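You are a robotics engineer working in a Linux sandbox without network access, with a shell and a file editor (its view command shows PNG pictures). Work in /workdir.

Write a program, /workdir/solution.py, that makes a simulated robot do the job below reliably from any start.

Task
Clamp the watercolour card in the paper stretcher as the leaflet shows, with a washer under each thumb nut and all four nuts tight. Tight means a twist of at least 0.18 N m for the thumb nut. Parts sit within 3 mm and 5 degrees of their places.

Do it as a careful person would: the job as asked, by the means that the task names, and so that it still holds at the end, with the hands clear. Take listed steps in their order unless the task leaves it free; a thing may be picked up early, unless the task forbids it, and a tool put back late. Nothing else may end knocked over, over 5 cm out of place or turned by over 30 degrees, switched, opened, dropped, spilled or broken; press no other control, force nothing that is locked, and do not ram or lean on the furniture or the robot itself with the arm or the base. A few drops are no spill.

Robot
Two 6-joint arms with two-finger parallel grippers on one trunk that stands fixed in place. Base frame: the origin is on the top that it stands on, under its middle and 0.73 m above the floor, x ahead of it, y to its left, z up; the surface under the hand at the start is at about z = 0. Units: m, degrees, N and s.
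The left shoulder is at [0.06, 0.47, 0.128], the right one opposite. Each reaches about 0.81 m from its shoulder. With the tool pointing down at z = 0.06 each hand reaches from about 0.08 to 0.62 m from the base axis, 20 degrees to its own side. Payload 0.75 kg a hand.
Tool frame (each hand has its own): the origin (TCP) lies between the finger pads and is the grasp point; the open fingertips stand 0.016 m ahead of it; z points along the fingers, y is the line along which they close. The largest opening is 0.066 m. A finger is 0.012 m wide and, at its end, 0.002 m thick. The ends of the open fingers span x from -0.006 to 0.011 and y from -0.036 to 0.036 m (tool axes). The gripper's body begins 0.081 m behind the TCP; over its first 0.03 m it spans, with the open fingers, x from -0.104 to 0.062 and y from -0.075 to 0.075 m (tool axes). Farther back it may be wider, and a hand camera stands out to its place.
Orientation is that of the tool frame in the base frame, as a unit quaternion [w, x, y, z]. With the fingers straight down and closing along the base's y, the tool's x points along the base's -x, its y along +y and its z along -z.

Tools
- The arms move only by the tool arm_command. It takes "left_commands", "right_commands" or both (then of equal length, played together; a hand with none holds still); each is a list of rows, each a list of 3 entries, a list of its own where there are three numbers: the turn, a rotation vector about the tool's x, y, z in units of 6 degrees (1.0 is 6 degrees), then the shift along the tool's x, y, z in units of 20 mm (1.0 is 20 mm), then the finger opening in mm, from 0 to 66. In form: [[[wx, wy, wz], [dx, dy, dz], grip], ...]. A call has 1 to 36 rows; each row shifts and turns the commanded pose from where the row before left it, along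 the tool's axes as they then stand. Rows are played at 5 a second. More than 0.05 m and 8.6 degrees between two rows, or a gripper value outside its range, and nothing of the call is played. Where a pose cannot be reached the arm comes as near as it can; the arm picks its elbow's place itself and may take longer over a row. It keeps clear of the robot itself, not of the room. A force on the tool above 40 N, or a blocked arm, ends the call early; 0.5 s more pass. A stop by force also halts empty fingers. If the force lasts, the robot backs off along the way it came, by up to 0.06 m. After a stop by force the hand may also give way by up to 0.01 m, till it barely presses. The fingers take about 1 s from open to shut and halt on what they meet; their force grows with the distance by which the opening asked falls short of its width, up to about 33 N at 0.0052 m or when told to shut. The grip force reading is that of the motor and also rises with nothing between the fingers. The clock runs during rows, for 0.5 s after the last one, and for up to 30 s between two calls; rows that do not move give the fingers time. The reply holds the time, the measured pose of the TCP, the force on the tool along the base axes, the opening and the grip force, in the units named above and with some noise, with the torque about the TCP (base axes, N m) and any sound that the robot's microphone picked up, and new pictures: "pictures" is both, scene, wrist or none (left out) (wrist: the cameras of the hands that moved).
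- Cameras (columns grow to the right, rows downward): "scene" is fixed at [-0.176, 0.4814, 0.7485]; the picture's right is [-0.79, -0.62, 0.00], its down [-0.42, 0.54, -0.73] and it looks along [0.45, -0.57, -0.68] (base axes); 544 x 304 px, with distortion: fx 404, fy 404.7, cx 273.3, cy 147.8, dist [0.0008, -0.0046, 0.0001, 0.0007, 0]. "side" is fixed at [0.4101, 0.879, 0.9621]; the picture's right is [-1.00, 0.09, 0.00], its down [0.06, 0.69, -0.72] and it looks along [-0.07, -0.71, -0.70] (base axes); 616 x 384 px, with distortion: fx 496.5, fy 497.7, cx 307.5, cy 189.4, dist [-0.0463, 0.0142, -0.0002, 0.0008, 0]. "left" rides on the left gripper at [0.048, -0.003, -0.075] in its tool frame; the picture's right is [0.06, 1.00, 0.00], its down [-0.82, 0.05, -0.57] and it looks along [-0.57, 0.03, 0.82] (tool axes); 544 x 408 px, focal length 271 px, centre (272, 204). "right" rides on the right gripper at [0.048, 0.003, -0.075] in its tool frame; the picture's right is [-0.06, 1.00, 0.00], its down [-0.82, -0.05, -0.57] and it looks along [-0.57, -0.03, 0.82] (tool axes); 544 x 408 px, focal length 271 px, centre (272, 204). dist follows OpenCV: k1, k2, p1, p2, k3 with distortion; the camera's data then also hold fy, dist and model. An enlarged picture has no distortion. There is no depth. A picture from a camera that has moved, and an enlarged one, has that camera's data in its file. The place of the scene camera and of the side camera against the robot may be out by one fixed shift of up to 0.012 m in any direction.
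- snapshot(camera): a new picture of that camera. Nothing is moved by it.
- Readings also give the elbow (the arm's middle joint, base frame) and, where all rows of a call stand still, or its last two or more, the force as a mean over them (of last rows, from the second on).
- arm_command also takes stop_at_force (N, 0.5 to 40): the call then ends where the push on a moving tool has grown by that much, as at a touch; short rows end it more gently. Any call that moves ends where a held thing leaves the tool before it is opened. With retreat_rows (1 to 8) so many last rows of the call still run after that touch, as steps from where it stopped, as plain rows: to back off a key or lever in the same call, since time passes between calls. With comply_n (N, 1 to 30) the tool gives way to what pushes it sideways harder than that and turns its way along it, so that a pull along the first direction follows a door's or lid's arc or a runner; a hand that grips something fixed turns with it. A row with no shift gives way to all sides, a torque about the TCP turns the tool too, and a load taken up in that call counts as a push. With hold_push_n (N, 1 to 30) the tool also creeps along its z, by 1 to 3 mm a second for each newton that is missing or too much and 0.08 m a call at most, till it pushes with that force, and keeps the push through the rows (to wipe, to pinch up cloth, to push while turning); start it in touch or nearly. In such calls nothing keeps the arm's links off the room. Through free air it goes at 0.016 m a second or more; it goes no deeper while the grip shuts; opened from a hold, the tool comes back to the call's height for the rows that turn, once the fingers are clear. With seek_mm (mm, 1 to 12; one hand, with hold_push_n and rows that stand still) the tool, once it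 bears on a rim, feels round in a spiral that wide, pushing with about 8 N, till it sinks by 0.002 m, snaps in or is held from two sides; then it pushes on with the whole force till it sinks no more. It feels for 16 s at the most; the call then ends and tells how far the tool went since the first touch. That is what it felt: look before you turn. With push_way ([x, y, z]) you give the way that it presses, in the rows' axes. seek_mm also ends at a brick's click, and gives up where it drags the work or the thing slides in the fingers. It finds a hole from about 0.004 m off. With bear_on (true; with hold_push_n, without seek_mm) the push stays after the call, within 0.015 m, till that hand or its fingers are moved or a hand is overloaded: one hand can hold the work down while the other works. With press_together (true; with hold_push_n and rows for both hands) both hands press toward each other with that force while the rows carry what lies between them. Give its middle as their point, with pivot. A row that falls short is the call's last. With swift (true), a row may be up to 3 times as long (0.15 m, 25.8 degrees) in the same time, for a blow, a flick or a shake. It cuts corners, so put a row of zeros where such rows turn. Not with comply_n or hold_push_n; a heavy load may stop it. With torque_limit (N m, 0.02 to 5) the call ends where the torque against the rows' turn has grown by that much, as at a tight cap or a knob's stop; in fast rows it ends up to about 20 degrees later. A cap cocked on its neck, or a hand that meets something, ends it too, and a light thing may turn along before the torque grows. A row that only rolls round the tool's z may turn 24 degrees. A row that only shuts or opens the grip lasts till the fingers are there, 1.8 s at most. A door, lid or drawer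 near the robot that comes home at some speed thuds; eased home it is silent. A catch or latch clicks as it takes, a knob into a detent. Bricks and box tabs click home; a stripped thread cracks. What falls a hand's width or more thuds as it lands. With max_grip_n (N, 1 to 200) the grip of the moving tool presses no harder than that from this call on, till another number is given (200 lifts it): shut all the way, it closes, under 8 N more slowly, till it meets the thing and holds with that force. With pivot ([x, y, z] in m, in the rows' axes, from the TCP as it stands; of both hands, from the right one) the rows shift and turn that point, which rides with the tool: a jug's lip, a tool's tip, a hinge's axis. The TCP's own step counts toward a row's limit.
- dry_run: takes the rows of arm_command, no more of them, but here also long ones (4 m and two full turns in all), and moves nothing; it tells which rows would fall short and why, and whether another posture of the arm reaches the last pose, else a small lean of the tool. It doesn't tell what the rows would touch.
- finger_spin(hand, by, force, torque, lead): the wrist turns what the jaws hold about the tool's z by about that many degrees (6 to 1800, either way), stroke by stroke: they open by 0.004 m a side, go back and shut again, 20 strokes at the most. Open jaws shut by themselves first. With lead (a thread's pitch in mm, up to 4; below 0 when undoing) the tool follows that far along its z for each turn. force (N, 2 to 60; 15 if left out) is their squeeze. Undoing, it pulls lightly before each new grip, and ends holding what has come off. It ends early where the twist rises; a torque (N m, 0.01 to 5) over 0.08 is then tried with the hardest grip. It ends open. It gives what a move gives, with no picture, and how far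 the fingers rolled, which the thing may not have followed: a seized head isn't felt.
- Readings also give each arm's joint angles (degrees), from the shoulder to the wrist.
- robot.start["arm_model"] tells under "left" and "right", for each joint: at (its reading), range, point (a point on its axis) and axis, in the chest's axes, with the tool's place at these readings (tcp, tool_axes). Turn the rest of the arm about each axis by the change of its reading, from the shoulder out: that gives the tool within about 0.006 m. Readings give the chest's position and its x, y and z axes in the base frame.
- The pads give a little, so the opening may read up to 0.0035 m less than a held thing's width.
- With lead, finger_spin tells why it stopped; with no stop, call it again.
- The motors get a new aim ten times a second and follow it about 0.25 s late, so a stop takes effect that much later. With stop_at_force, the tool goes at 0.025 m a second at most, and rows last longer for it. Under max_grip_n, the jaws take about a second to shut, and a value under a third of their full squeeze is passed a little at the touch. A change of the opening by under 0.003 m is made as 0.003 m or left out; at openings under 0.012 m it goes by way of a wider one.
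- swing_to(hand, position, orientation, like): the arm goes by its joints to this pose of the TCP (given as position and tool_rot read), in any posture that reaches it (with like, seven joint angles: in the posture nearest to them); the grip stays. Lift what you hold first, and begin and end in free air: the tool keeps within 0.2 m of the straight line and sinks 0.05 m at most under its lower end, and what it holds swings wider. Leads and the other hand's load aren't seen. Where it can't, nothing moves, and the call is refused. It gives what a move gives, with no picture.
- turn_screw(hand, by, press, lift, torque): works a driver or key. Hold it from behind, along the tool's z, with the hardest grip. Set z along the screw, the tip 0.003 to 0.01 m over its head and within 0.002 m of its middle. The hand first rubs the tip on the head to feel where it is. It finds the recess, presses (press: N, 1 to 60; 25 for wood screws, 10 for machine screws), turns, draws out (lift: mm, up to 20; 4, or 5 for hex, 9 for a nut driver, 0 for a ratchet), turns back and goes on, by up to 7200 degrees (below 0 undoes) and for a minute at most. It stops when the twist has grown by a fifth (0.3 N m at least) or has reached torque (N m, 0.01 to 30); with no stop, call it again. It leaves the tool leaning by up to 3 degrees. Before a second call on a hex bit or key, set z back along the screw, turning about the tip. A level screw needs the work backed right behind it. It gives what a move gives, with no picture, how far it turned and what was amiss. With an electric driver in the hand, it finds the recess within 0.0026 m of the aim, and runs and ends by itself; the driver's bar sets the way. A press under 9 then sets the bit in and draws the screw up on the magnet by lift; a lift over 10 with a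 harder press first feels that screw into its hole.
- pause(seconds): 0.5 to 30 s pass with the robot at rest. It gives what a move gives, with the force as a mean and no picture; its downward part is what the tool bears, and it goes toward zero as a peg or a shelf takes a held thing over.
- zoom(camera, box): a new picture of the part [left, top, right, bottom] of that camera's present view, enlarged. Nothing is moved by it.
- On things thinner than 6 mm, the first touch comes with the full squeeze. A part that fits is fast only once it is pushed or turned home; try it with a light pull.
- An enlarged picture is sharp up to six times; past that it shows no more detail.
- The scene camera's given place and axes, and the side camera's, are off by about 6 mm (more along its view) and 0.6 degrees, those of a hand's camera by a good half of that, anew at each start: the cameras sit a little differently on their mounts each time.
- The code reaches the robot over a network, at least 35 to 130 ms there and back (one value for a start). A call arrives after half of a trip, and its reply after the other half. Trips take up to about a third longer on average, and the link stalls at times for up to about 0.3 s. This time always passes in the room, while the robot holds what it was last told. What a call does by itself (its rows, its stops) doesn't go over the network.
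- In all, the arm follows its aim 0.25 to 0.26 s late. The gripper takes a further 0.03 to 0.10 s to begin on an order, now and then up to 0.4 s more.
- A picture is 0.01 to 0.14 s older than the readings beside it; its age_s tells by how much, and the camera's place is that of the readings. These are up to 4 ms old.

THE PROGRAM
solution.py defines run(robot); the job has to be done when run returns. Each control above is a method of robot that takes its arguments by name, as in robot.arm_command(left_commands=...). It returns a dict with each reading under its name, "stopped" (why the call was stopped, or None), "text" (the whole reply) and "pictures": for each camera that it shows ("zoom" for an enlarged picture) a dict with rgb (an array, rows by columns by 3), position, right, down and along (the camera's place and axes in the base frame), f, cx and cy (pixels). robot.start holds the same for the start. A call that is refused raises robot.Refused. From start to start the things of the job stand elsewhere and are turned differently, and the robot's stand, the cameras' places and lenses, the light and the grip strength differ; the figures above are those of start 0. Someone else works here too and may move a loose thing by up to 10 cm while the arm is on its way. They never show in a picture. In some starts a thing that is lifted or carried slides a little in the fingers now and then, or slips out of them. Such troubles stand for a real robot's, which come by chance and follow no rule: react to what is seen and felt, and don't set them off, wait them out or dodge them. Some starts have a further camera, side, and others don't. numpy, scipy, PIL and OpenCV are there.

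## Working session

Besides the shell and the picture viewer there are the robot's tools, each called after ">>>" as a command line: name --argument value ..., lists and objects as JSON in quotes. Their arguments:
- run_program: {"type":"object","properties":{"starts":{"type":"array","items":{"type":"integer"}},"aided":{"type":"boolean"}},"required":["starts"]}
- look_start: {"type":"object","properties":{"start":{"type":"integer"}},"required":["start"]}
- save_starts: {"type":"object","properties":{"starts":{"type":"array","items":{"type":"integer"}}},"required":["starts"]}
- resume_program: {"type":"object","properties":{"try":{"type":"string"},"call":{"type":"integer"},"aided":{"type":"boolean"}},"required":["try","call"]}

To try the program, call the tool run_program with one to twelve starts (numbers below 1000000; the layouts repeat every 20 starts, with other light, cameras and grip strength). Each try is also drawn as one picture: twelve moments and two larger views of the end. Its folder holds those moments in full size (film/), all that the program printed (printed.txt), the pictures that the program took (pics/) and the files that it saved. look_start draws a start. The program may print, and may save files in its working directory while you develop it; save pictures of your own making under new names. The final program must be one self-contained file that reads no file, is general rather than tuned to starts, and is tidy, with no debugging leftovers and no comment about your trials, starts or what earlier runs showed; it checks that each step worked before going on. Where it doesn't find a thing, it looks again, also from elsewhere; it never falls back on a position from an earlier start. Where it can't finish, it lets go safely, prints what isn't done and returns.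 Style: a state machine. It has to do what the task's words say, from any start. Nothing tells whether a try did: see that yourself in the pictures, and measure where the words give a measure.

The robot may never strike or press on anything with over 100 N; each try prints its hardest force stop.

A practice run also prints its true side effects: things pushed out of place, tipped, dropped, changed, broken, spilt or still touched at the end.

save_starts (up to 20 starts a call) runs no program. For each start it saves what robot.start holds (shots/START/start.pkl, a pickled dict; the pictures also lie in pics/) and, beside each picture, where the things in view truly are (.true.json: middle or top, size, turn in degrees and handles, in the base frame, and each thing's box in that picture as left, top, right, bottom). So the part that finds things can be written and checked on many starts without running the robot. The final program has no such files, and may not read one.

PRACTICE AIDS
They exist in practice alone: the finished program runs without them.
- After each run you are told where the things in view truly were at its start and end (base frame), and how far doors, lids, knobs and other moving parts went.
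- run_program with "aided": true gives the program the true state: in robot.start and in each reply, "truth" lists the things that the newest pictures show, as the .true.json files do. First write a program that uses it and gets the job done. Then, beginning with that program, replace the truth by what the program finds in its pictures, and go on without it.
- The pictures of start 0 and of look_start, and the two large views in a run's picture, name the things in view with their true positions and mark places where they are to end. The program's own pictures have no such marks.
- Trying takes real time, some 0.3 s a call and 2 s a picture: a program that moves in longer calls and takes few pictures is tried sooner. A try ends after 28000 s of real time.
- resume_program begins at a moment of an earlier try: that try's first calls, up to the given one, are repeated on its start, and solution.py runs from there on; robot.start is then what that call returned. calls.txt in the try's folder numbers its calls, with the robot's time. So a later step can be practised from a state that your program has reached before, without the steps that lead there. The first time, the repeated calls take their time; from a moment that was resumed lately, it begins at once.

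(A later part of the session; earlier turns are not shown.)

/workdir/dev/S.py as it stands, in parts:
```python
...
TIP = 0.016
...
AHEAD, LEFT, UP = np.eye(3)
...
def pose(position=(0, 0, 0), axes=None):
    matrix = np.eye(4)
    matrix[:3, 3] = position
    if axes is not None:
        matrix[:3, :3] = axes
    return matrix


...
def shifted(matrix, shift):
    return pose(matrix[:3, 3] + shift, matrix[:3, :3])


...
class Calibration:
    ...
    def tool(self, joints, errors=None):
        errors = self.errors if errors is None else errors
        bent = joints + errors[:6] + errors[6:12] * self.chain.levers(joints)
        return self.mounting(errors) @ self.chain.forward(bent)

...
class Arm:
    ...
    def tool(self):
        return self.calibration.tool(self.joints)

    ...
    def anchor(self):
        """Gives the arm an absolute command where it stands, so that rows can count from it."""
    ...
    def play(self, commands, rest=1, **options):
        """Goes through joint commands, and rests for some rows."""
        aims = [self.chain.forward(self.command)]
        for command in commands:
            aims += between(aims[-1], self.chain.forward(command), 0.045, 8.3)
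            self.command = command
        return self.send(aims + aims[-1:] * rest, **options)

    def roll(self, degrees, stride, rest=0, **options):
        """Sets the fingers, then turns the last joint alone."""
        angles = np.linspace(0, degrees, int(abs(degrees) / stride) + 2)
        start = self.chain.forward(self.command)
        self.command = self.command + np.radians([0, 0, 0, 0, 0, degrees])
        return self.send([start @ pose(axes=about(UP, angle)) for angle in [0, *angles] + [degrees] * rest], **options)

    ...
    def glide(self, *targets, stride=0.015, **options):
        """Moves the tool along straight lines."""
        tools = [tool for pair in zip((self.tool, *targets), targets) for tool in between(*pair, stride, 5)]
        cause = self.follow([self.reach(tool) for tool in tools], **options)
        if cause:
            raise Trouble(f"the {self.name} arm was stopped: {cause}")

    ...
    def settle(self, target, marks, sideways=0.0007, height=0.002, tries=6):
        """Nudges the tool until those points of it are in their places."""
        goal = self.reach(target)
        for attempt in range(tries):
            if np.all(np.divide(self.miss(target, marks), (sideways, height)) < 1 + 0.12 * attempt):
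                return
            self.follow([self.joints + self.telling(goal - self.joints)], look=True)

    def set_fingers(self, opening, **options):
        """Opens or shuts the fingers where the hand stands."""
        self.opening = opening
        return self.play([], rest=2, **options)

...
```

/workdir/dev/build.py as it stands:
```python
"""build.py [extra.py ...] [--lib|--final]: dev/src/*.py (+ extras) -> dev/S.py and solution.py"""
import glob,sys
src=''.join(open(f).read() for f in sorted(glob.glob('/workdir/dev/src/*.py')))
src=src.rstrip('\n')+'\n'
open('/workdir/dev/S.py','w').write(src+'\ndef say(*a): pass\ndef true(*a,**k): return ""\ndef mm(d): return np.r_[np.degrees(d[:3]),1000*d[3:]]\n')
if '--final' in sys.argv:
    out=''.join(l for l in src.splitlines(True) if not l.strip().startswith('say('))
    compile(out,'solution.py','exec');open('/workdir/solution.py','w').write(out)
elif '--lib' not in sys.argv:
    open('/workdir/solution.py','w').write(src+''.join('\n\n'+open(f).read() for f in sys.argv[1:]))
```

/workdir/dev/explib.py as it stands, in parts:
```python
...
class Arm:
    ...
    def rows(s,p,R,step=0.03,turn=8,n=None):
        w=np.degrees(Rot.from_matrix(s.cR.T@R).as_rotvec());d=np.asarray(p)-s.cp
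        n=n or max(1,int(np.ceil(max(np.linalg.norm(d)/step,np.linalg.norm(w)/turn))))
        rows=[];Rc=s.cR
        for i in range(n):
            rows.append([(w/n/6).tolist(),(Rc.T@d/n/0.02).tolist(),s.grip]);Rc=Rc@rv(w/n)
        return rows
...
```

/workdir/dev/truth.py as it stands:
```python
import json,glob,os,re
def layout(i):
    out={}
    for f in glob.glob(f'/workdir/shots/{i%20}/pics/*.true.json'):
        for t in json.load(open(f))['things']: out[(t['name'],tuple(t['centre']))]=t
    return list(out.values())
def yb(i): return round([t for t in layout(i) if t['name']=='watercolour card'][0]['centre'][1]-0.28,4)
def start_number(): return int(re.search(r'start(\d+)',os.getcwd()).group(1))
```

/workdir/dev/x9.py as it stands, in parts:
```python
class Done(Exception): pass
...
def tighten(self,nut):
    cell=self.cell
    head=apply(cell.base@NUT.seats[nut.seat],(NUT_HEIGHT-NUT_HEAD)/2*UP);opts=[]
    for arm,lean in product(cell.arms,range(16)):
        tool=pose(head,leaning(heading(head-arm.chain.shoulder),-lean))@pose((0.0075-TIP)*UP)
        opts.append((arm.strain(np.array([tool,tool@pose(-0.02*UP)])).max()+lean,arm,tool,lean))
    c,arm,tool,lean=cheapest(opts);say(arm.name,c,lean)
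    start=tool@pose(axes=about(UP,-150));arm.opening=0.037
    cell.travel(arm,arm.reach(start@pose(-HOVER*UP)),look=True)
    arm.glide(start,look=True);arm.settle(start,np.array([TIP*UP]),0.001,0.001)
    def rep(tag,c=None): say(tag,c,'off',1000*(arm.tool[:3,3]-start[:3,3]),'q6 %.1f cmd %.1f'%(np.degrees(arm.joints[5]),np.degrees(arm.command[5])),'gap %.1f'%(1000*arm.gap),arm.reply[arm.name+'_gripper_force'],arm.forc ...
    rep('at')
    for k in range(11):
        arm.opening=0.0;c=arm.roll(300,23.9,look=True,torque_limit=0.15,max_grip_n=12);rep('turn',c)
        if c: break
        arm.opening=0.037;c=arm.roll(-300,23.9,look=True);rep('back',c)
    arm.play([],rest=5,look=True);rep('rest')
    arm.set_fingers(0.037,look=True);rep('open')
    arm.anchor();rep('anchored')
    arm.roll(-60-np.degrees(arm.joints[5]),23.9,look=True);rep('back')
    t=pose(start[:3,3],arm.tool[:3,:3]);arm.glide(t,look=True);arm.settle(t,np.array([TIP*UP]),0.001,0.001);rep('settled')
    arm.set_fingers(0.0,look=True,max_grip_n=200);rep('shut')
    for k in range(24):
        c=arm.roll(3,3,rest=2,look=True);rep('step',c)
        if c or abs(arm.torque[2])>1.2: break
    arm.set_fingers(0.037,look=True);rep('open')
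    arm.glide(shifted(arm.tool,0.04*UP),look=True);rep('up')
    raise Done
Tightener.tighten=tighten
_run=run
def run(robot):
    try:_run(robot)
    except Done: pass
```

```bash
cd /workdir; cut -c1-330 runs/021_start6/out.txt
```

```text
resumed /workdir/runs/020_start6/ck_345_783.1.pkl
[345 t=783 r=0 c=1] CHOOSE 
[345 t=783 r=0 c=1] VERIFY 
   base 0.46 0.24 89 [ 0.   -0.   -0.27  0.09 -0.45 -0.01]
   seated? 0.87 0.87 2 [ 0.11  0.44  0.   -0.64  0.03  6.24]     TRUE err [-1.3 -0.   0.6]  tilt 0/0 [0.278, -0.171, 0.07] #347
[347 t=788 r=2 c=2] TIGHTEN 
right 0.14036309212978348 0
at None off [ 0.57 -0.35 -0.2 ] q6 -148.2 cmd -147.6 gap 36.9 0.2 [ 2.9  2.9 -1.5] T 0.080 798.7 [([0.278, -0.171, 0.07], 129.0)] []
turn None off [-0.38  0.13 -0.28] q6 151.4 cmd 152.4 gap 23.6 10.2 [4.2 4.3 0.5] T 0.110 803.1 [([0.277, -0.171, 0.069], -161.0)] []
back None off [-1.23 -0.36  0.12] q6 -147.3 cmd -147.6 gap 36.7 0.2 [ 1.6  2.7 -1.5] T 0.000 806.7 [([0.277, -0.171, 0.069], -161.0)] []
turn None off [-1.05  0.86  0.32] q6 151.1 cmd 152.4 gap 23.6 9.7 [2.8 2.3 0.9] T 0.070 811.9 [([0.277, -0.171, 0.068], -115.0)] []
back None off [-1.53 -1.21  0.3 ] q6 -147.4 cmd -147.6 gap 36.7 0.2 [ 0.7  0.8 -1.2] T -0.060 815.5 [([0.277, -0.171, 0.068], -115.0)] []
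turn None off [-1.07 -0.63  0.35] q6 151.5 cmd 152.4 gap 25.3 10.5 [2.6 1.  0.3] T 0.110 821.5 [([0.277, -0.172, 0.067], -55.0)] []
back None off [-1.31 -0.95  0.79] q6 -147.2 cmd -147.6 gap 37.2 0.1 [ 0.3  0.6 -0.9] T -0.030 825.4 [([0.277, -0.172, 0.067], -55.0)] []
turn None off [-1.68 -1.34  0.5 ] q6 151.2 cmd 152.4 gap 23.6 8.8 [ 0.6 -0.5  0.6] T 0.080 830.1 [([0.276, -0.172, 0.067], 19.0)] []
back None off [-1.31 -1.3   0.77] q6 -147.6 cmd -147.6 gap 36.7 0.1 [ 1.1  1.6 -0.3] T -0.050 833.9 [([0.276, -0.172, 0.067], 18.0)] []
turn None off [-1.75 -0.53  0.4 ] q6 151.4 cmd 152.4 gap 25.3 9.7 [3.3 2.2 0.7] T 0.080 838.6 [([0.276, -0.172, 0.066], 79.0)] []
back None off [-1.86 -1.87  0.6 ] q6 -147.5 cmd -147.6 gap 37.2 0.1 [ 0.3  0.  -0.9] T -0.070 842.7 [([0.276, -0.172, 0.066], 79.0)] []
turn None off [-1.91 -1.29  0.41] q6 151.3 cmd 152.4 gap 23.6 9.8 [0.6 0.1 0.1] T 0.080 848.9 [([0.276, -0.172, 0.065], 154.0)] []
back None off [-1.59 -1.3   0.79] q6 -147.3 cmd -147.6 gap 36.7 0.2 [-0.7 -0.1 -0.2] T -0.060 852.5 [([0.276, -0.172, 0.065], 153.0)] []
turn None off [-1.67 -0.7   0.41] q6 151.4 cmd 152.4 gap 25.3 10.0 [ 0.4  1.1 -0.3] T 0.060 858.1 [([0.276, -0.172, 0.064], -146.0)] []
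back None off [-1.77 -1.83  0.85] q6 -147.3 cmd -147.6 gap 37.2 0.2 [-0.4 -0.2 -1.8] T -0.030 861.7 [([0.276, -0.172, 0.064], -147.0)] []
turn stopped in row 14 (right hand): the held thing left the tool; the commanded pose is now the measured one off [-4.38 15.68  5.96] q6 152.0 cmd 152.2 gap 0.0 25.3 [1.4 2.1 0.2] T -0.030 870.2 [([0.276, -0.173, 0.064], 103.0)] ['stopped in row 14 (right hand): the held thing left the tool; the commanded pose is now the measure
rest None off [-4.38 15.58  5.86] q6 151.9 cmd 152.2 gap 0.0 25.8 [1.4 1.6 1. ] T -0.020 871.8 [([0.276, -0.173, 0.064], 103.0)] []
open None off [-5.44 14.53  5.95] q6 152.0 cmd 152.2 gap 37.0 0.0 [-1.2 -2.4 -0.3] T 0.010 873.2 [([0.276, -0.173, 0.064], 103.0)] []
anchored None off [-6.21 13.26  5.6 ] q6 152.0 cmd 152.2 gap 37.0 0.0 [ 0.1 -0.6 -1.1] T 0.070 874.0 [([0.276, -0.173, 0.064], 103.0)] []
back None off [-9.25 -1.02  5.95] q6 -58.3 cmd -59.8 gap 33.6 0.0 [-11.8 -19.7  10.3] T -0.410 876.6 [([0.296, -0.152, 0.064], 104.0)] []
settled None off [-9.87 -0.1   6.06] q6 -59.3 cmd -59.0 gap 34.0 0.1 [-15.  -13.8  19.9] T 0.040 883.8 [([0.296, -0.152, 0.064], 104.0)] ['stops so far: 2, the hardest at 41 N']
shut None off [ 2.57  1.99 -1.17] q6 -59.3 cmd -59.0 gap 0.0 25.2 [-1.5 -1.5  0.9] T 0.070 885.2 [([0.296, -0.152, 0.064], 104.0)] ['stops so far: 2, the hardest at 41 N']
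step None off [ 3.48  2.   -1.34] q6 -56.6 cmd -56.0 gap 0.0 25.2 [-0.4 -0.1  0.9] T 0.070 886.8 [([0.296, -0.152, 0.064], 104.0)] ['stops so far: 2, the hardest at 41 N']
step None off [ 3.3   1.85 -1.36] q6 -53.6 cmd -53.0 gap 0.0 25.4 [-0.9 -1.6  0.8] T 0.120 888.6 [([0.296, -0.152, 0.064], 104.0)] ['stops so far: 2, the hardest at 41 N']
step None off [ 3.25  1.45 -1.54] q6 -50.6 cmd -50.0 gap 0.0 25.8 [-2.4 -3.7 -0.2] T 0.050 890.2 [([0.296, -0.152, 0.064], 104.0)] ['stops so far: 2, the hardest at 41 N']
step None off [ 3.85  1.61 -1.81] q6 -47.3 cmd -47.0 gap 0.0 25.9 [-0.8 -1.4 -0.9] T 0.080 891.8 [([0.296, -0.152, 0.064], 104.0)] ['stops so far: 2, the hardest at 41 N']
step None off [ 2.9   1.   -1.74] q6 -44.3 cmd -44.0 gap 0.0 25.3 [-1.9 -2.7 -0.4] T 0.030 893.4 [([0.296, -0.152, 0.064], 104.0)] ['stops so far: 2, the hardest at 41 N']
step None off [ 3.28  1.01 -1.63] q6 -41.5 cmd -41.0 gap 0.0 25.2 [-0.2 -1.1 -0.1] T 0.060 895.0 [([0.296, -0.152, 0.064], 104.0)] ['stops so far: 2, the hardest at 41 N']
step None off [ 3.32  1.42 -1.7 ] q6 -38.7 cmd -38.0 gap 0.0 25.6 [-1.7 -0.6  0.1] T 0.070 896.6 [([0.296, -0.152, 0.064], 104.0)] ['stops so far: 2, the hardest at 41 N']
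step None off [ 3.34  1.82 -1.85] q6 -35.7 cmd -35.0 gap 0.0 25.5 [-1.5 -2.7  0.7] T 0.090 898.2 [([0.296, -0.152, 0.064], 104.0)] ['stops so far: 2, the hardest at 41 N']
step None off [ 3.16  1.53 -1.66] q6 -32.5 cmd -32.0 gap 0.0 25.3 [-1.2 -0.7  3.7] T 0.090 899.8 [([0.296, -0.152, 0.064], 104.0)] ['stops so far: 2, the hardest at 41 N']
step None off [ 2.79  1.47 -1.82] q6 -29.4 cmd -29.0 gap 0.0 25.5 [-1.  -2.  -0.1] T 0.040 901.5 [([0.296, -0.152, 0.064], 104.0)] ['stops so far: 2, the hardest at 41 N']
step None off [ 2.63  1.68 -1.83] q6 -26.2 cmd -26.0 gap 0.0 25.7 [-2.9 -2.8  0.6] T 0.090 903.0 [([0.296, -0.152, 0.064], 104.0)] ['stops so far: 2, the hardest at 41 N']
step None off [ 2.09  2.05 -2.03] q6 -23.1 cmd -23.0 gap 0.0 25.4 [-1.3 -1.4  2.1] T 0.060 904.6 [([0.296, -0.152, 0.064], 104.0)] ['stops so far: 2, the hardest at 41 N']
step None off [ 1.96  2.22 -2.23] q6 -20.1 cmd -20.0 gap 0.0 25.0 [0.6 0.4 2. ] T 0.050 906.2 [([0.296, -0.152, 0.064], 104.0)] ['stops so far: 2, the hardest at 41 N']
step None off [ 2.1   2.04 -2.34] q6 -17.2 cmd -17.0 gap 0.0 25.5 [0.3 0.1 2. ] T 0.060 907.9 [([0.296, -0.152, 0.064], 104.0)] ['stops so far: 2, the hardest at 41 N']
step None off [ 1.88  2.24 -2.51] q6 -14.2 cmd -14.0 gap 0.0 25.4 [0.8 0.2 2.2] T 0.070 909.5 [([0.296, -0.152, 0.064], 104.0)] ['stops so far: 2, the hardest at 41 N']
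step None off [ 1.81  1.86 -2.38] q6 -11.4 cmd -11.0 gap 0.0 25.4 [-2.5 -2.9  0.5] T 0.070 911.1 [([0.296, -0.152, 0.064], 104.0)] ['stops so far: 2, the hardest at 41 N']
step None off [ 2.65  1.75 -2.11] q6 -8.2 cmd -8.0 gap 0.0 25.9 [-1.6 -1.2  0.1] T 0.050 912.7 [([0.296, -0.152, 0.064], 104.0)] ['stops so far: 2, the hardest at 41 N']
step None off [ 2.42  1.95 -2.25] q6 -5.6 cmd -5.0 gap 0.0 25.4 [ 0.2 -1.   0.2] T 0.100 914.3 [([0.296, -0.152, 0.064], 104.0)] ['stops so far: 2, the hardest at 41 N']
step None off [ 2.72  1.67 -2.37] q6 -2.5 cmd -2.0 gap 0.0 24.7 [-1.8 -1.4  0.6] T 0.060 915.9 [([0.296, -0.152, 0.064], 104.0)] ['stops so far: 2, the hardest at 41 N']
step None off [ 2.52  1.92 -2.13] q6 0.4 cmd 1.0 gap 0.0 25.2 [-0.1 -0.3  0.6] T 0.110 917.5 [([0.296, -0.152, 0.064], 104.0)] ['stops so far: 2, the hardest at 41 N']
step None off [ 2.9   1.44 -2.31] q6 3.6 cmd 4.0 gap 0.0 25.1 [-2.5 -1.4 -0.4] T 0.050 919.1 [([0.296, -0.152, 0.064], 104.0)] ['stops so far: 2, the hardest at 41 N']
step None off [ 2.97  1.71 -2.  ] q6 6.6 cmd 7.0 gap 0.0 25.7 [-0.9 -1.3 -0.3] T 0.070 920.7 [([0.296, -0.152, 0.064], 104.0)] ['stops so far: 2, the hardest at 41 N']
step None off [ 2.33  2.07 -2.31] q6 9.4 cmd 10.0 gap 0.0 24.9 [0.2 0.4 1.5] T 0.060 922.3 [([0.296, -0.152, 0.064], 104.0)] ['stops so far: 2, the hardest at 41 N']
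step None off [ 2.54  1.21 -2.54] q6 12.5 cmd 13.0 gap 0.0 25.9 [-1.2 -2.1 -0.6] T 0.060 923.9 [([0.296, -0.152, 0.064], 104.0)] ['stops so far: 2, the hardest at 41 N']
open None off [ 3.46  2.13 -2.45] q6 12.9 cmd 13.0 gap 37.0 0.0 [1.1 1.1 0.1] T 0.100 925.5 [([0.296, -0.152, 0.064], 104.0)] ['stops so far: 2, the hardest at 41 N']
up None off [ 9.86  2.31 32.24] q6 12.9 cmd 13.2 gap 37.0 0.1 [-0.7  0.  -3.6] T -0.070 926.9 [([0.296, -0.152, 0.064], 104.0)] ['stops so far: 2, the hardest at 41 N']
Traceback (most recent call last):
  File "solution.py", line 2177, in run
    if robot.start['time_s']>0: job=restore(robot);job.run(job.choose)
                                                   ~~~~~~~^^^^^^^^^^^^
  File "solution.py", line 2001, in run
    state = state()
  File "solution.py", line 2104, in tighten
    self.tightener.tighten(self.part)
    ~~~~~~~~~~~~~~~~~~~~~~^^^^^^^^^^^
  File "solution.py", line 2211, in tighten
    raise Done
<run_path>.Done
```

```bash
cd /workdir
python3 - <<'E'
s=open('/workdir/dev/x9.py').read()
i=s.index("    for k in range(11):");j=s.index("    raise Done")
s=s[:i]+'''    for k in range(11):
        arm.opening=0.0
        c=arm.roll(300,23.9,look=True,torque_limit=0.15) if k<6 else arm.roll(272,8.1,look=True,torque_limit=0.12)
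        rep('turn',c)
        if c: break
        arm.opening=0.037;c=arm.roll(-300 if k<6 else -272,23.9,look=True);rep('back',c)
    arm.play([],rest=5,look=True);rep('rest')
    if abs(arm.gap-.024)>.003: raise Done
    for again in range(2):
        arm.set_fingers(0.037,look=True);rep('open')
        if not arm.anchored: arm.anchor();rep('anchored')
        t=pose(start[:3,3],arm.tool[:3,:3]);arm.glide(t,look=True);arm.settle(t,np.array([TIP*UP]),0.001,0.001);rep('settled')
        arm.roll(-60,23.9,look=True);rep('back')
        arm.set_fingers(0.0,look=True);rep('shut')
        for k in range(14):
            c=arm.roll(2,3,rest=3,look=True);rep('step',c)
            if c or abs(arm.torque[2])>1.2 or np.linalg.norm(arm.tool[:3,3]-start[:3,3])>.005: break
    arm.set_fingers(0.037,look=True);rep('open')
    arm.glide(shifted(arm.tool,0.04*UP),look=True);rep('up')
'''+s[j:]
open('/workdir/dev/x9.py','w').write(s)
E
python3 dev/build.py dev/xjob.py dev/x9.py
```

```text
(no output)
```

>>> resume_program --try "020_start6" --call 345 --aided true

```text
start 6: the program ran to its end; ended at 932 s after 64 calls; force stops 0; side effects: none; picture: runs/022_start6/film.png
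truly, at the start (base frame, m): watercolour card middle [0.42, 0.222, 0.041], turned -90.0 degrees; long clamp bar middle [0.36, -0.243, 0.02], turned 0.0 degrees; short clamp bar middle [0.303, -0.356, 0.02], turned 6.0 degrees; long clamp bar middle [0.31, -0.295, 0.02], turned -177.0 degrees; short clamp bar middle [0.382, -0.466, 0.02], turned -161.0 degrees; washer middle [0.3, 0.307, 0.022], turned -90.0 degrees; washer middle [0.3, 0.25, 0.022], turned -90.0 degrees; washer middle [0.3, 0.193, 0.022], turned -90.0 degrees; washer middle [0.3, 0.136, 0.022], turned -90.0 degrees; thumb nut middle [0.141, 0.158, 0.008], turned 87.0 degrees; thumb nut middle [0.513, 0.103, 0.02], turned -143.0 degrees; thumb nut middle [0.176, 0.241, 0.008], turned 35.0 degrees; thumb nut middle [0.208, -0.076, 0.02], turned 141.0 degrees; stretcher base middle [0.36, -0.058, 0.041], turned -90.0 degrees; stretcher parts board middle [0.36, -0.058, 0.02], turned -90.0 degrees; brush handle middle [0.33, 0.417, 0.053], turned -90.0 degrees
truly, at the end (base frame, m): watercolour card middle [0.359, -0.058, 0.035], turned -90.0 degrees; long clamp bar middle [0.277, -0.056, 0.044], turned 90.0 degrees; short clamp bar middle [0.359, -0.171, 0.044], turned -1.0 degrees; long clamp bar middle [0.442, -0.058, 0.044], turned -90.0 degrees; short clamp bar middle [0.359, 0.056, 0.044], turned -1.0 degrees; washer middle [0.44, -0.172, 0.055], turned 168.0 degrees; washer middle [0.276, -0.17, 0.054], turned -144.0 degrees; washer middle [0.442, 0.054, 0.054], turned -90.0 degrees; washer middle [0.279, 0.056, 0.054], turned -67.0 degrees; thumb nut middle [0.141, 0.158, 0.008], turned 87.0 degrees; thumb nut middle [0.513, 0.103, 0.02], turned -143.0 degrees; thumb nut middle [0.176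, 0.241, 0.008], turned 35.0 degrees; thumb nut middle [0.276, -0.17, 0.064], turned 87.0 degrees; stretcher base middle [0.359, -0.058, 0.041], turned -90.0 degrees; stretcher parts board middle [0.36, -0.058, 0.02], turned -90.0 degrees; brush handle middle [0.33, 0.417, 0.053], turned -90.0 degrees
```

```bash
cd /workdir; grep -v "^  " runs/022_start6/out.txt | cut -c1-260
```

```text
resumed /workdir/runs/021_start6/ck_345_783.1.pkl
[345 t=783 r=0 c=1] CHOOSE 
[345 t=783 r=0 c=1] VERIFY 
[347 t=788 r=3 c=2] TIGHTEN 
right 0.14036309212978348 0
at None off [ 0.62 -0.15  0.74] q6 -148.6 cmd -148.1 gap 36.9 0.1 [ 1.3  1.  -2.7] T -0.080 799.9 [([0.278, -0.171, 0.07], 129.0)] []
turn None off [-1.49  1.56  1.35] q6 150.9 cmd 151.9 gap 23.0 32.7 [-0.5 -1.2 -1.3] T 0.100 804.5 [([0.276, -0.17, 0.07], -162.0)] []
back None off [-0.26  1.77  2.55] q6 -147.8 cmd -148.1 gap 37.0 0.1 [-0.1 -0.6 -2. ] T -0.070 808.1 [([0.276, -0.17, 0.069], -162.0)] []
turn None off [-0.43  3.65  2.53] q6 150.9 cmd 151.9 gap 23.2 32.5 [ 0.6  2.1 -1.8] T 0.050 811.7 [([0.277, -0.171, 0.069], -111.0)] []
back None off [0.   2.85 3.16] q6 -148.1 cmd -148.1 gap 37.2 0.1 [-0.1  0.4 -1.9] T -0.080 815.3 [([0.277, -0.171, 0.068], -112.0)] []
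turn None off [-0.78  2.9   3.11] q6 150.9 cmd 151.9 gap 24.9 33.2 [-0.7  0.   0.2] T 0.080 818.9 [([0.277, -0.17, 0.068], -48.0)] []
back None off [0.35 3.22 3.54] q6 -148.2 cmd -148.1 gap 36.9 0.0 [ 0.1 -0.1 -1.5] T -0.060 822.6 [([0.277, -0.17, 0.067], -48.0)] []
turn None off [-0.69  3.97  3.43] q6 150.9 cmd 151.9 gap 23.2 33.2 [-0.6 -0.2 -0.8] T 0.060 826.8 [([0.277, -0.17, 0.067], 17.0)] []
back None off [-0.16  3.04  4.06] q6 -147.9 cmd -148.1 gap 37.0 0.0 [ 0.2 -0.9 -1.7] T -0.110 830.4 [([0.277, -0.17, 0.067], 17.0)] []
turn None off [-1.7   4.96  3.61] q6 150.7 cmd 151.9 gap 23.2 32.4 [ 1.4  1.7 -0.7] T 0.130 834.9 [([0.276, -0.169, 0.066], 68.0)] []
back None off [-0.77  3.76  4.09] q6 -148.2 cmd -148.1 gap 37.2 0.1 [ 0.3  0.7 -2.2] T -0.040 838.5 [([0.276, -0.169, 0.066], 68.0)] []
turn None off [-0.92  3.53  3.94] q6 150.4 cmd 151.9 gap 24.9 32.3 [-0.4  0.   0.6] T 0.090 843.1 [([0.277, -0.17, 0.065], 130.0)] []
back None off [-0.1   3.28  3.88] q6 -148.0 cmd -148.1 gap 36.9 0.1 [-2.  -0.8 -2.1] T -0.050 846.7 [([0.277, -0.17, 0.065], 130.0)] []
turn None off [-1.16  2.82  4.27] q6 123.1 cmd 123.9 gap 23.2 33.3 [-1.2 -1.3 -1.4] T 0.060 858.7 [([0.277, -0.17, 0.064], -135.0)] []
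back None off [0.21 3.34 4.29] q6 -147.9 cmd -148.1 gap 37.0 0.0 [ 0.2  1.1 -1.6] T -0.080 862.1 [([0.277, -0.17, 0.064], -135.0)] []
turn stopped in row 17 (right hand): the torque grew by the amount asked; the commanded pose is now the measured one off [-0.19 -0.05  4.31] q6 -28.8 cmd -28.3 gap 23.2 33.2 [1.2 1.5 2.3] T -0.250 870.3 [([0.277, -0.17, 0.064], 108.0)] ['stopped in row 17 (rig
rest None off [-0.26 -0.02  4.57] q6 -29.0 cmd -28.3 gap 23.2 33.1 [0.8 1.2 1.4] T -0.080 871.9 [([0.277, -0.17, 0.064], 108.0)] []
open None off [ 0.3  -0.67  4.16] q6 -29.0 cmd -28.3 gap 37.0 0.1 [ 0.  -0.8 -0.2] T 0.060 873.0 [([0.277, -0.17, 0.064], 108.0)] []
anchored None off [-1.44 -1.71  4.15] q6 -29.0 cmd -28.5 gap 37.0 0.1 [ 0.5 -0.9 -1.6] T 0.040 873.9 [([0.277, -0.17, 0.064], 108.0)] []
settled None off [ 0.16 -0.63  1.05] q6 -28.9 cmd -28.9 gap 37.0 0.1 [-3.  -4.6 -0.8] T 0.070 875.8 [([0.277, -0.17, 0.064], 108.0)] []
back None off [0.37 1.13 1.09] q6 -88.2 cmd -88.9 gap 37.0 0.1 [-2.2 -3.2 -0.7] T -0.040 877.2 [([0.277, -0.17, 0.064], 108.0)] []
shut None off [0.37 1.   1.18] q6 -88.6 cmd -88.9 gap 24.5 33.0 [-3.  -3.9 -0.4] T -0.120 878.5 [([0.277, -0.17, 0.064], 108.0)] []
step None off [0.26 1.09 1.27] q6 -87.6 cmd -86.9 gap 24.5 33.6 [-2.9 -2.8  0.2] T 0.140 880.1 [([0.277, -0.17, 0.064], 108.0)] []
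step None off [0.55 0.67 1.09] q6 -85.0 cmd -84.9 gap 24.1 32.4 [-1.8 -5.   0.4] T -0.090 881.7 [([0.277, -0.17, 0.064], 109.0)] []
step None off [0.81 0.43 0.9 ] q6 -83.2 cmd -82.9 gap 23.8 33.1 [-1.  -3.9  0.2] T -0.020 883.3 [([0.277, -0.17, 0.064], 109.0)] []
step None off [ 0.93 -0.02  1.02] q6 -81.2 cmd -80.9 gap 23.6 32.6 [-0.3 -3.4  0.8] T -0.010 884.9 [([0.277, -0.17, 0.064], 109.0)] []
step None off [ 1.54 -0.22  1.14] q6 -79.2 cmd -78.9 gap 23.4 32.9 [-2.6 -5.8  2.2] T 0.050 886.5 [([0.277, -0.17, 0.064], 109.0)] []
step None off [ 1.27 -0.12  1.02] q6 -77.3 cmd -76.9 gap 23.2 32.6 [-0.5 -4.1  2.2] T 0.110 888.1 [([0.277, -0.17, 0.064], 109.0)] []
step None off [1.03 0.12 1.  ] q6 -75.2 cmd -74.9 gap 23.2 33.4 [-2.2 -4.7  2.9] T 0.160 889.7 [([0.277, -0.17, 0.064], 109.0)] []
step None off [0.94 0.04 0.95] q6 -73.2 cmd -72.9 gap 23.2 33.5 [-2.4 -5.   1.7] T 0.160 891.3 [([0.277, -0.17, 0.064], 108.0)] []
step None off [0.91 0.24 1.2 ] q6 -71.6 cmd -70.9 gap 23.2 33.2 [-1.  -3.4  5.4] T 0.240 892.9 [([0.277, -0.17, 0.064], 107.0)] []
step None off [0.8  0.14 1.08] q6 -69.4 cmd -68.9 gap 23.2 33.1 [-1.  -2.2  2.5] T 0.200 894.5 [([0.277, -0.17, 0.064], 105.0)] []
step None off [0.69 0.33 0.84] q6 -67.2 cmd -66.9 gap 23.2 33.4 [-0.3 -3.1  2. ] T 0.240 896.1 [([0.277, -0.17, 0.064], 103.0)] []
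step None off [0.76 0.04 1.21] q6 -65.4 cmd -64.9 gap 23.2 32.7 [-2.5 -5.   0.1] T 0.260 897.7 [([0.277, -0.17, 0.064], 102.0)] []
step None off [0.61 0.08 0.94] q6 -63.2 cmd -62.9 gap 23.2 33.3 [-0.9 -4.2  3. ] T 0.240 899.3 [([0.277, -0.17, 0.064], 100.0)] []
step None off [0.73 0.47 1.05] q6 -61.5 cmd -60.9 gap 23.2 33.1 [-0.9 -2.4  5.8] T 0.280 900.9 [([0.277, -0.17, 0.064], 99.0)] []
open None off [0.16 2.15 0.99] q6 -60.8 cmd -60.9 gap 37.2 0.0 [-2.3 -3.5 -0.6] T 0.010 902.1 [([0.277, -0.17, 0.064], 99.0)] []
settled None off [-0.6   0.18  0.39] q6 -61.0 cmd -61.0 gap 37.2 0.1 [ 3.1  4.5 -0.2] T -0.100 904.1 [([0.277, -0.17, 0.064], 99.0)] []
back None off [-0.7   0.82  0.69] q6 -120.5 cmd -121.0 gap 37.2 0.0 [ 1.7  4.1 -0.4] T -0.040 905.5 [([0.277, -0.17, 0.064], 99.0)] []
shut None off [-0.76  1.35  0.65] q6 -120.9 cmd -121.0 gap 24.3 32.9 [ 0.4  5.  -0.3] T -0.100 906.8 [([0.277, -0.17, 0.064], 99.0)] []
step None off [-0.84  1.39  0.69] q6 -119.6 cmd -119.0 gap 24.3 33.1 [ 2.2  5.7 -0.5] T 0.090 908.4 [([0.277, -0.17, 0.064], 99.0)] []
step None off [-1.13  1.4   0.71] q6 -117.2 cmd -117.0 gap 23.9 33.1 [1.2 2.2 0.7] T -0.030 910.0 [([0.277, -0.17, 0.064], 99.0)] []
step None off [-1.09  1.3   0.76] q6 -115.3 cmd -115.0 gap 23.8 32.9 [ 3.4  4.7 -0.6] T 0.070 911.6 [([0.278, -0.17, 0.064], 99.0)] []
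step None off [-1.39  1.25  0.85] q6 -113.4 cmd -113.0 gap 23.6 33.4 [ 2.   5.7 -0.6] T 0.000 913.2 [([0.278, -0.17, 0.064], 99.0)] []
step None off [-1.84  1.11  0.85] q6 -111.3 cmd -111.0 gap 23.2 33.0 [2.5 4.1 0.1] T 0.090 914.8 [([0.278, -0.17, 0.064], 100.0)] []
step None off [-1.6   1.27  0.75] q6 -109.7 cmd -109.0 gap 23.2 32.5 [ 1.7  4.5 -1. ] T 0.210 916.4 [([0.278, -0.17, 0.064], 99.0)] []
step None off [-1.42  1.44  0.86] q6 -107.8 cmd -107.0 gap 23.2 33.0 [2.7 5.8 0. ] T 0.280 918.0 [([0.278, -0.17, 0.064], 98.0)] []
step None off [-1.39  1.42  0.87] q6 -105.8 cmd -105.0 gap 23.2 33.1 [ 2.7  4.3 -0.2] T 0.290 919.6 [([0.278, -0.17, 0.064], 96.0)] []
step None off [-1.26  1.59  0.89] q6 -103.8 cmd -103.0 gap 23.2 33.1 [3.5 6.1 0. ] T 0.330 921.2 [([0.278, -0.17, 0.064], 95.0)] []
step None off [-1.48  1.02  1.15] q6 -101.7 cmd -101.0 gap 23.2 33.1 [ 1.4  2.3 -0.4] T 0.170 923.0 [([0.277, -0.171, 0.064], 93.0)] []
step None off [-1.27  0.86  1.05] q6 -99.9 cmd -99.0 gap 23.2 32.9 [ 2.6  4.7 -0.1] T 0.350 924.6 [([0.277, -0.171, 0.064], 91.0)] []
step None off [-1.47  1.09  1.08] q6 -97.9 cmd -97.0 gap 23.2 32.6 [ 3.7  5.2 -0.1] T 0.330 926.2 [([0.277, -0.171, 0.064], 90.0)] []
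step None off [-1.36  1.24  1.04] q6 -96.4 cmd -95.0 gap 23.2 33.0 [ 2.8  4.1 -0.6] T 0.370 927.8 [([0.277, -0.171, 0.064], 88.0)] []
step None off [-2.    1.5   1.19] q6 -94.0 cmd -93.0 gap 23.4 33.7 [ 3.3  4.7 -0.5] T 0.370 929.4 [([0.276, -0.17, 0.064], 87.0)] []
open None off [-1.65  0.37  1.13] q6 -93.3 cmd -93.0 gap 37.2 0.0 [ 2.4  2.9 -1.1] T 0.060 930.6 [([0.276, -0.17, 0.064], 87.0)] []
up None off [-1.81 -0.3  41.56] q6 -93.2 cmd -93.3 gap 37.2 0.1 [ 0.3 -1.  -3.1] T 0.070 932.0 [([0.276, -0.17, 0.064], 87.0)] []
Traceback (most recent call last):
<run_path>.Done
```

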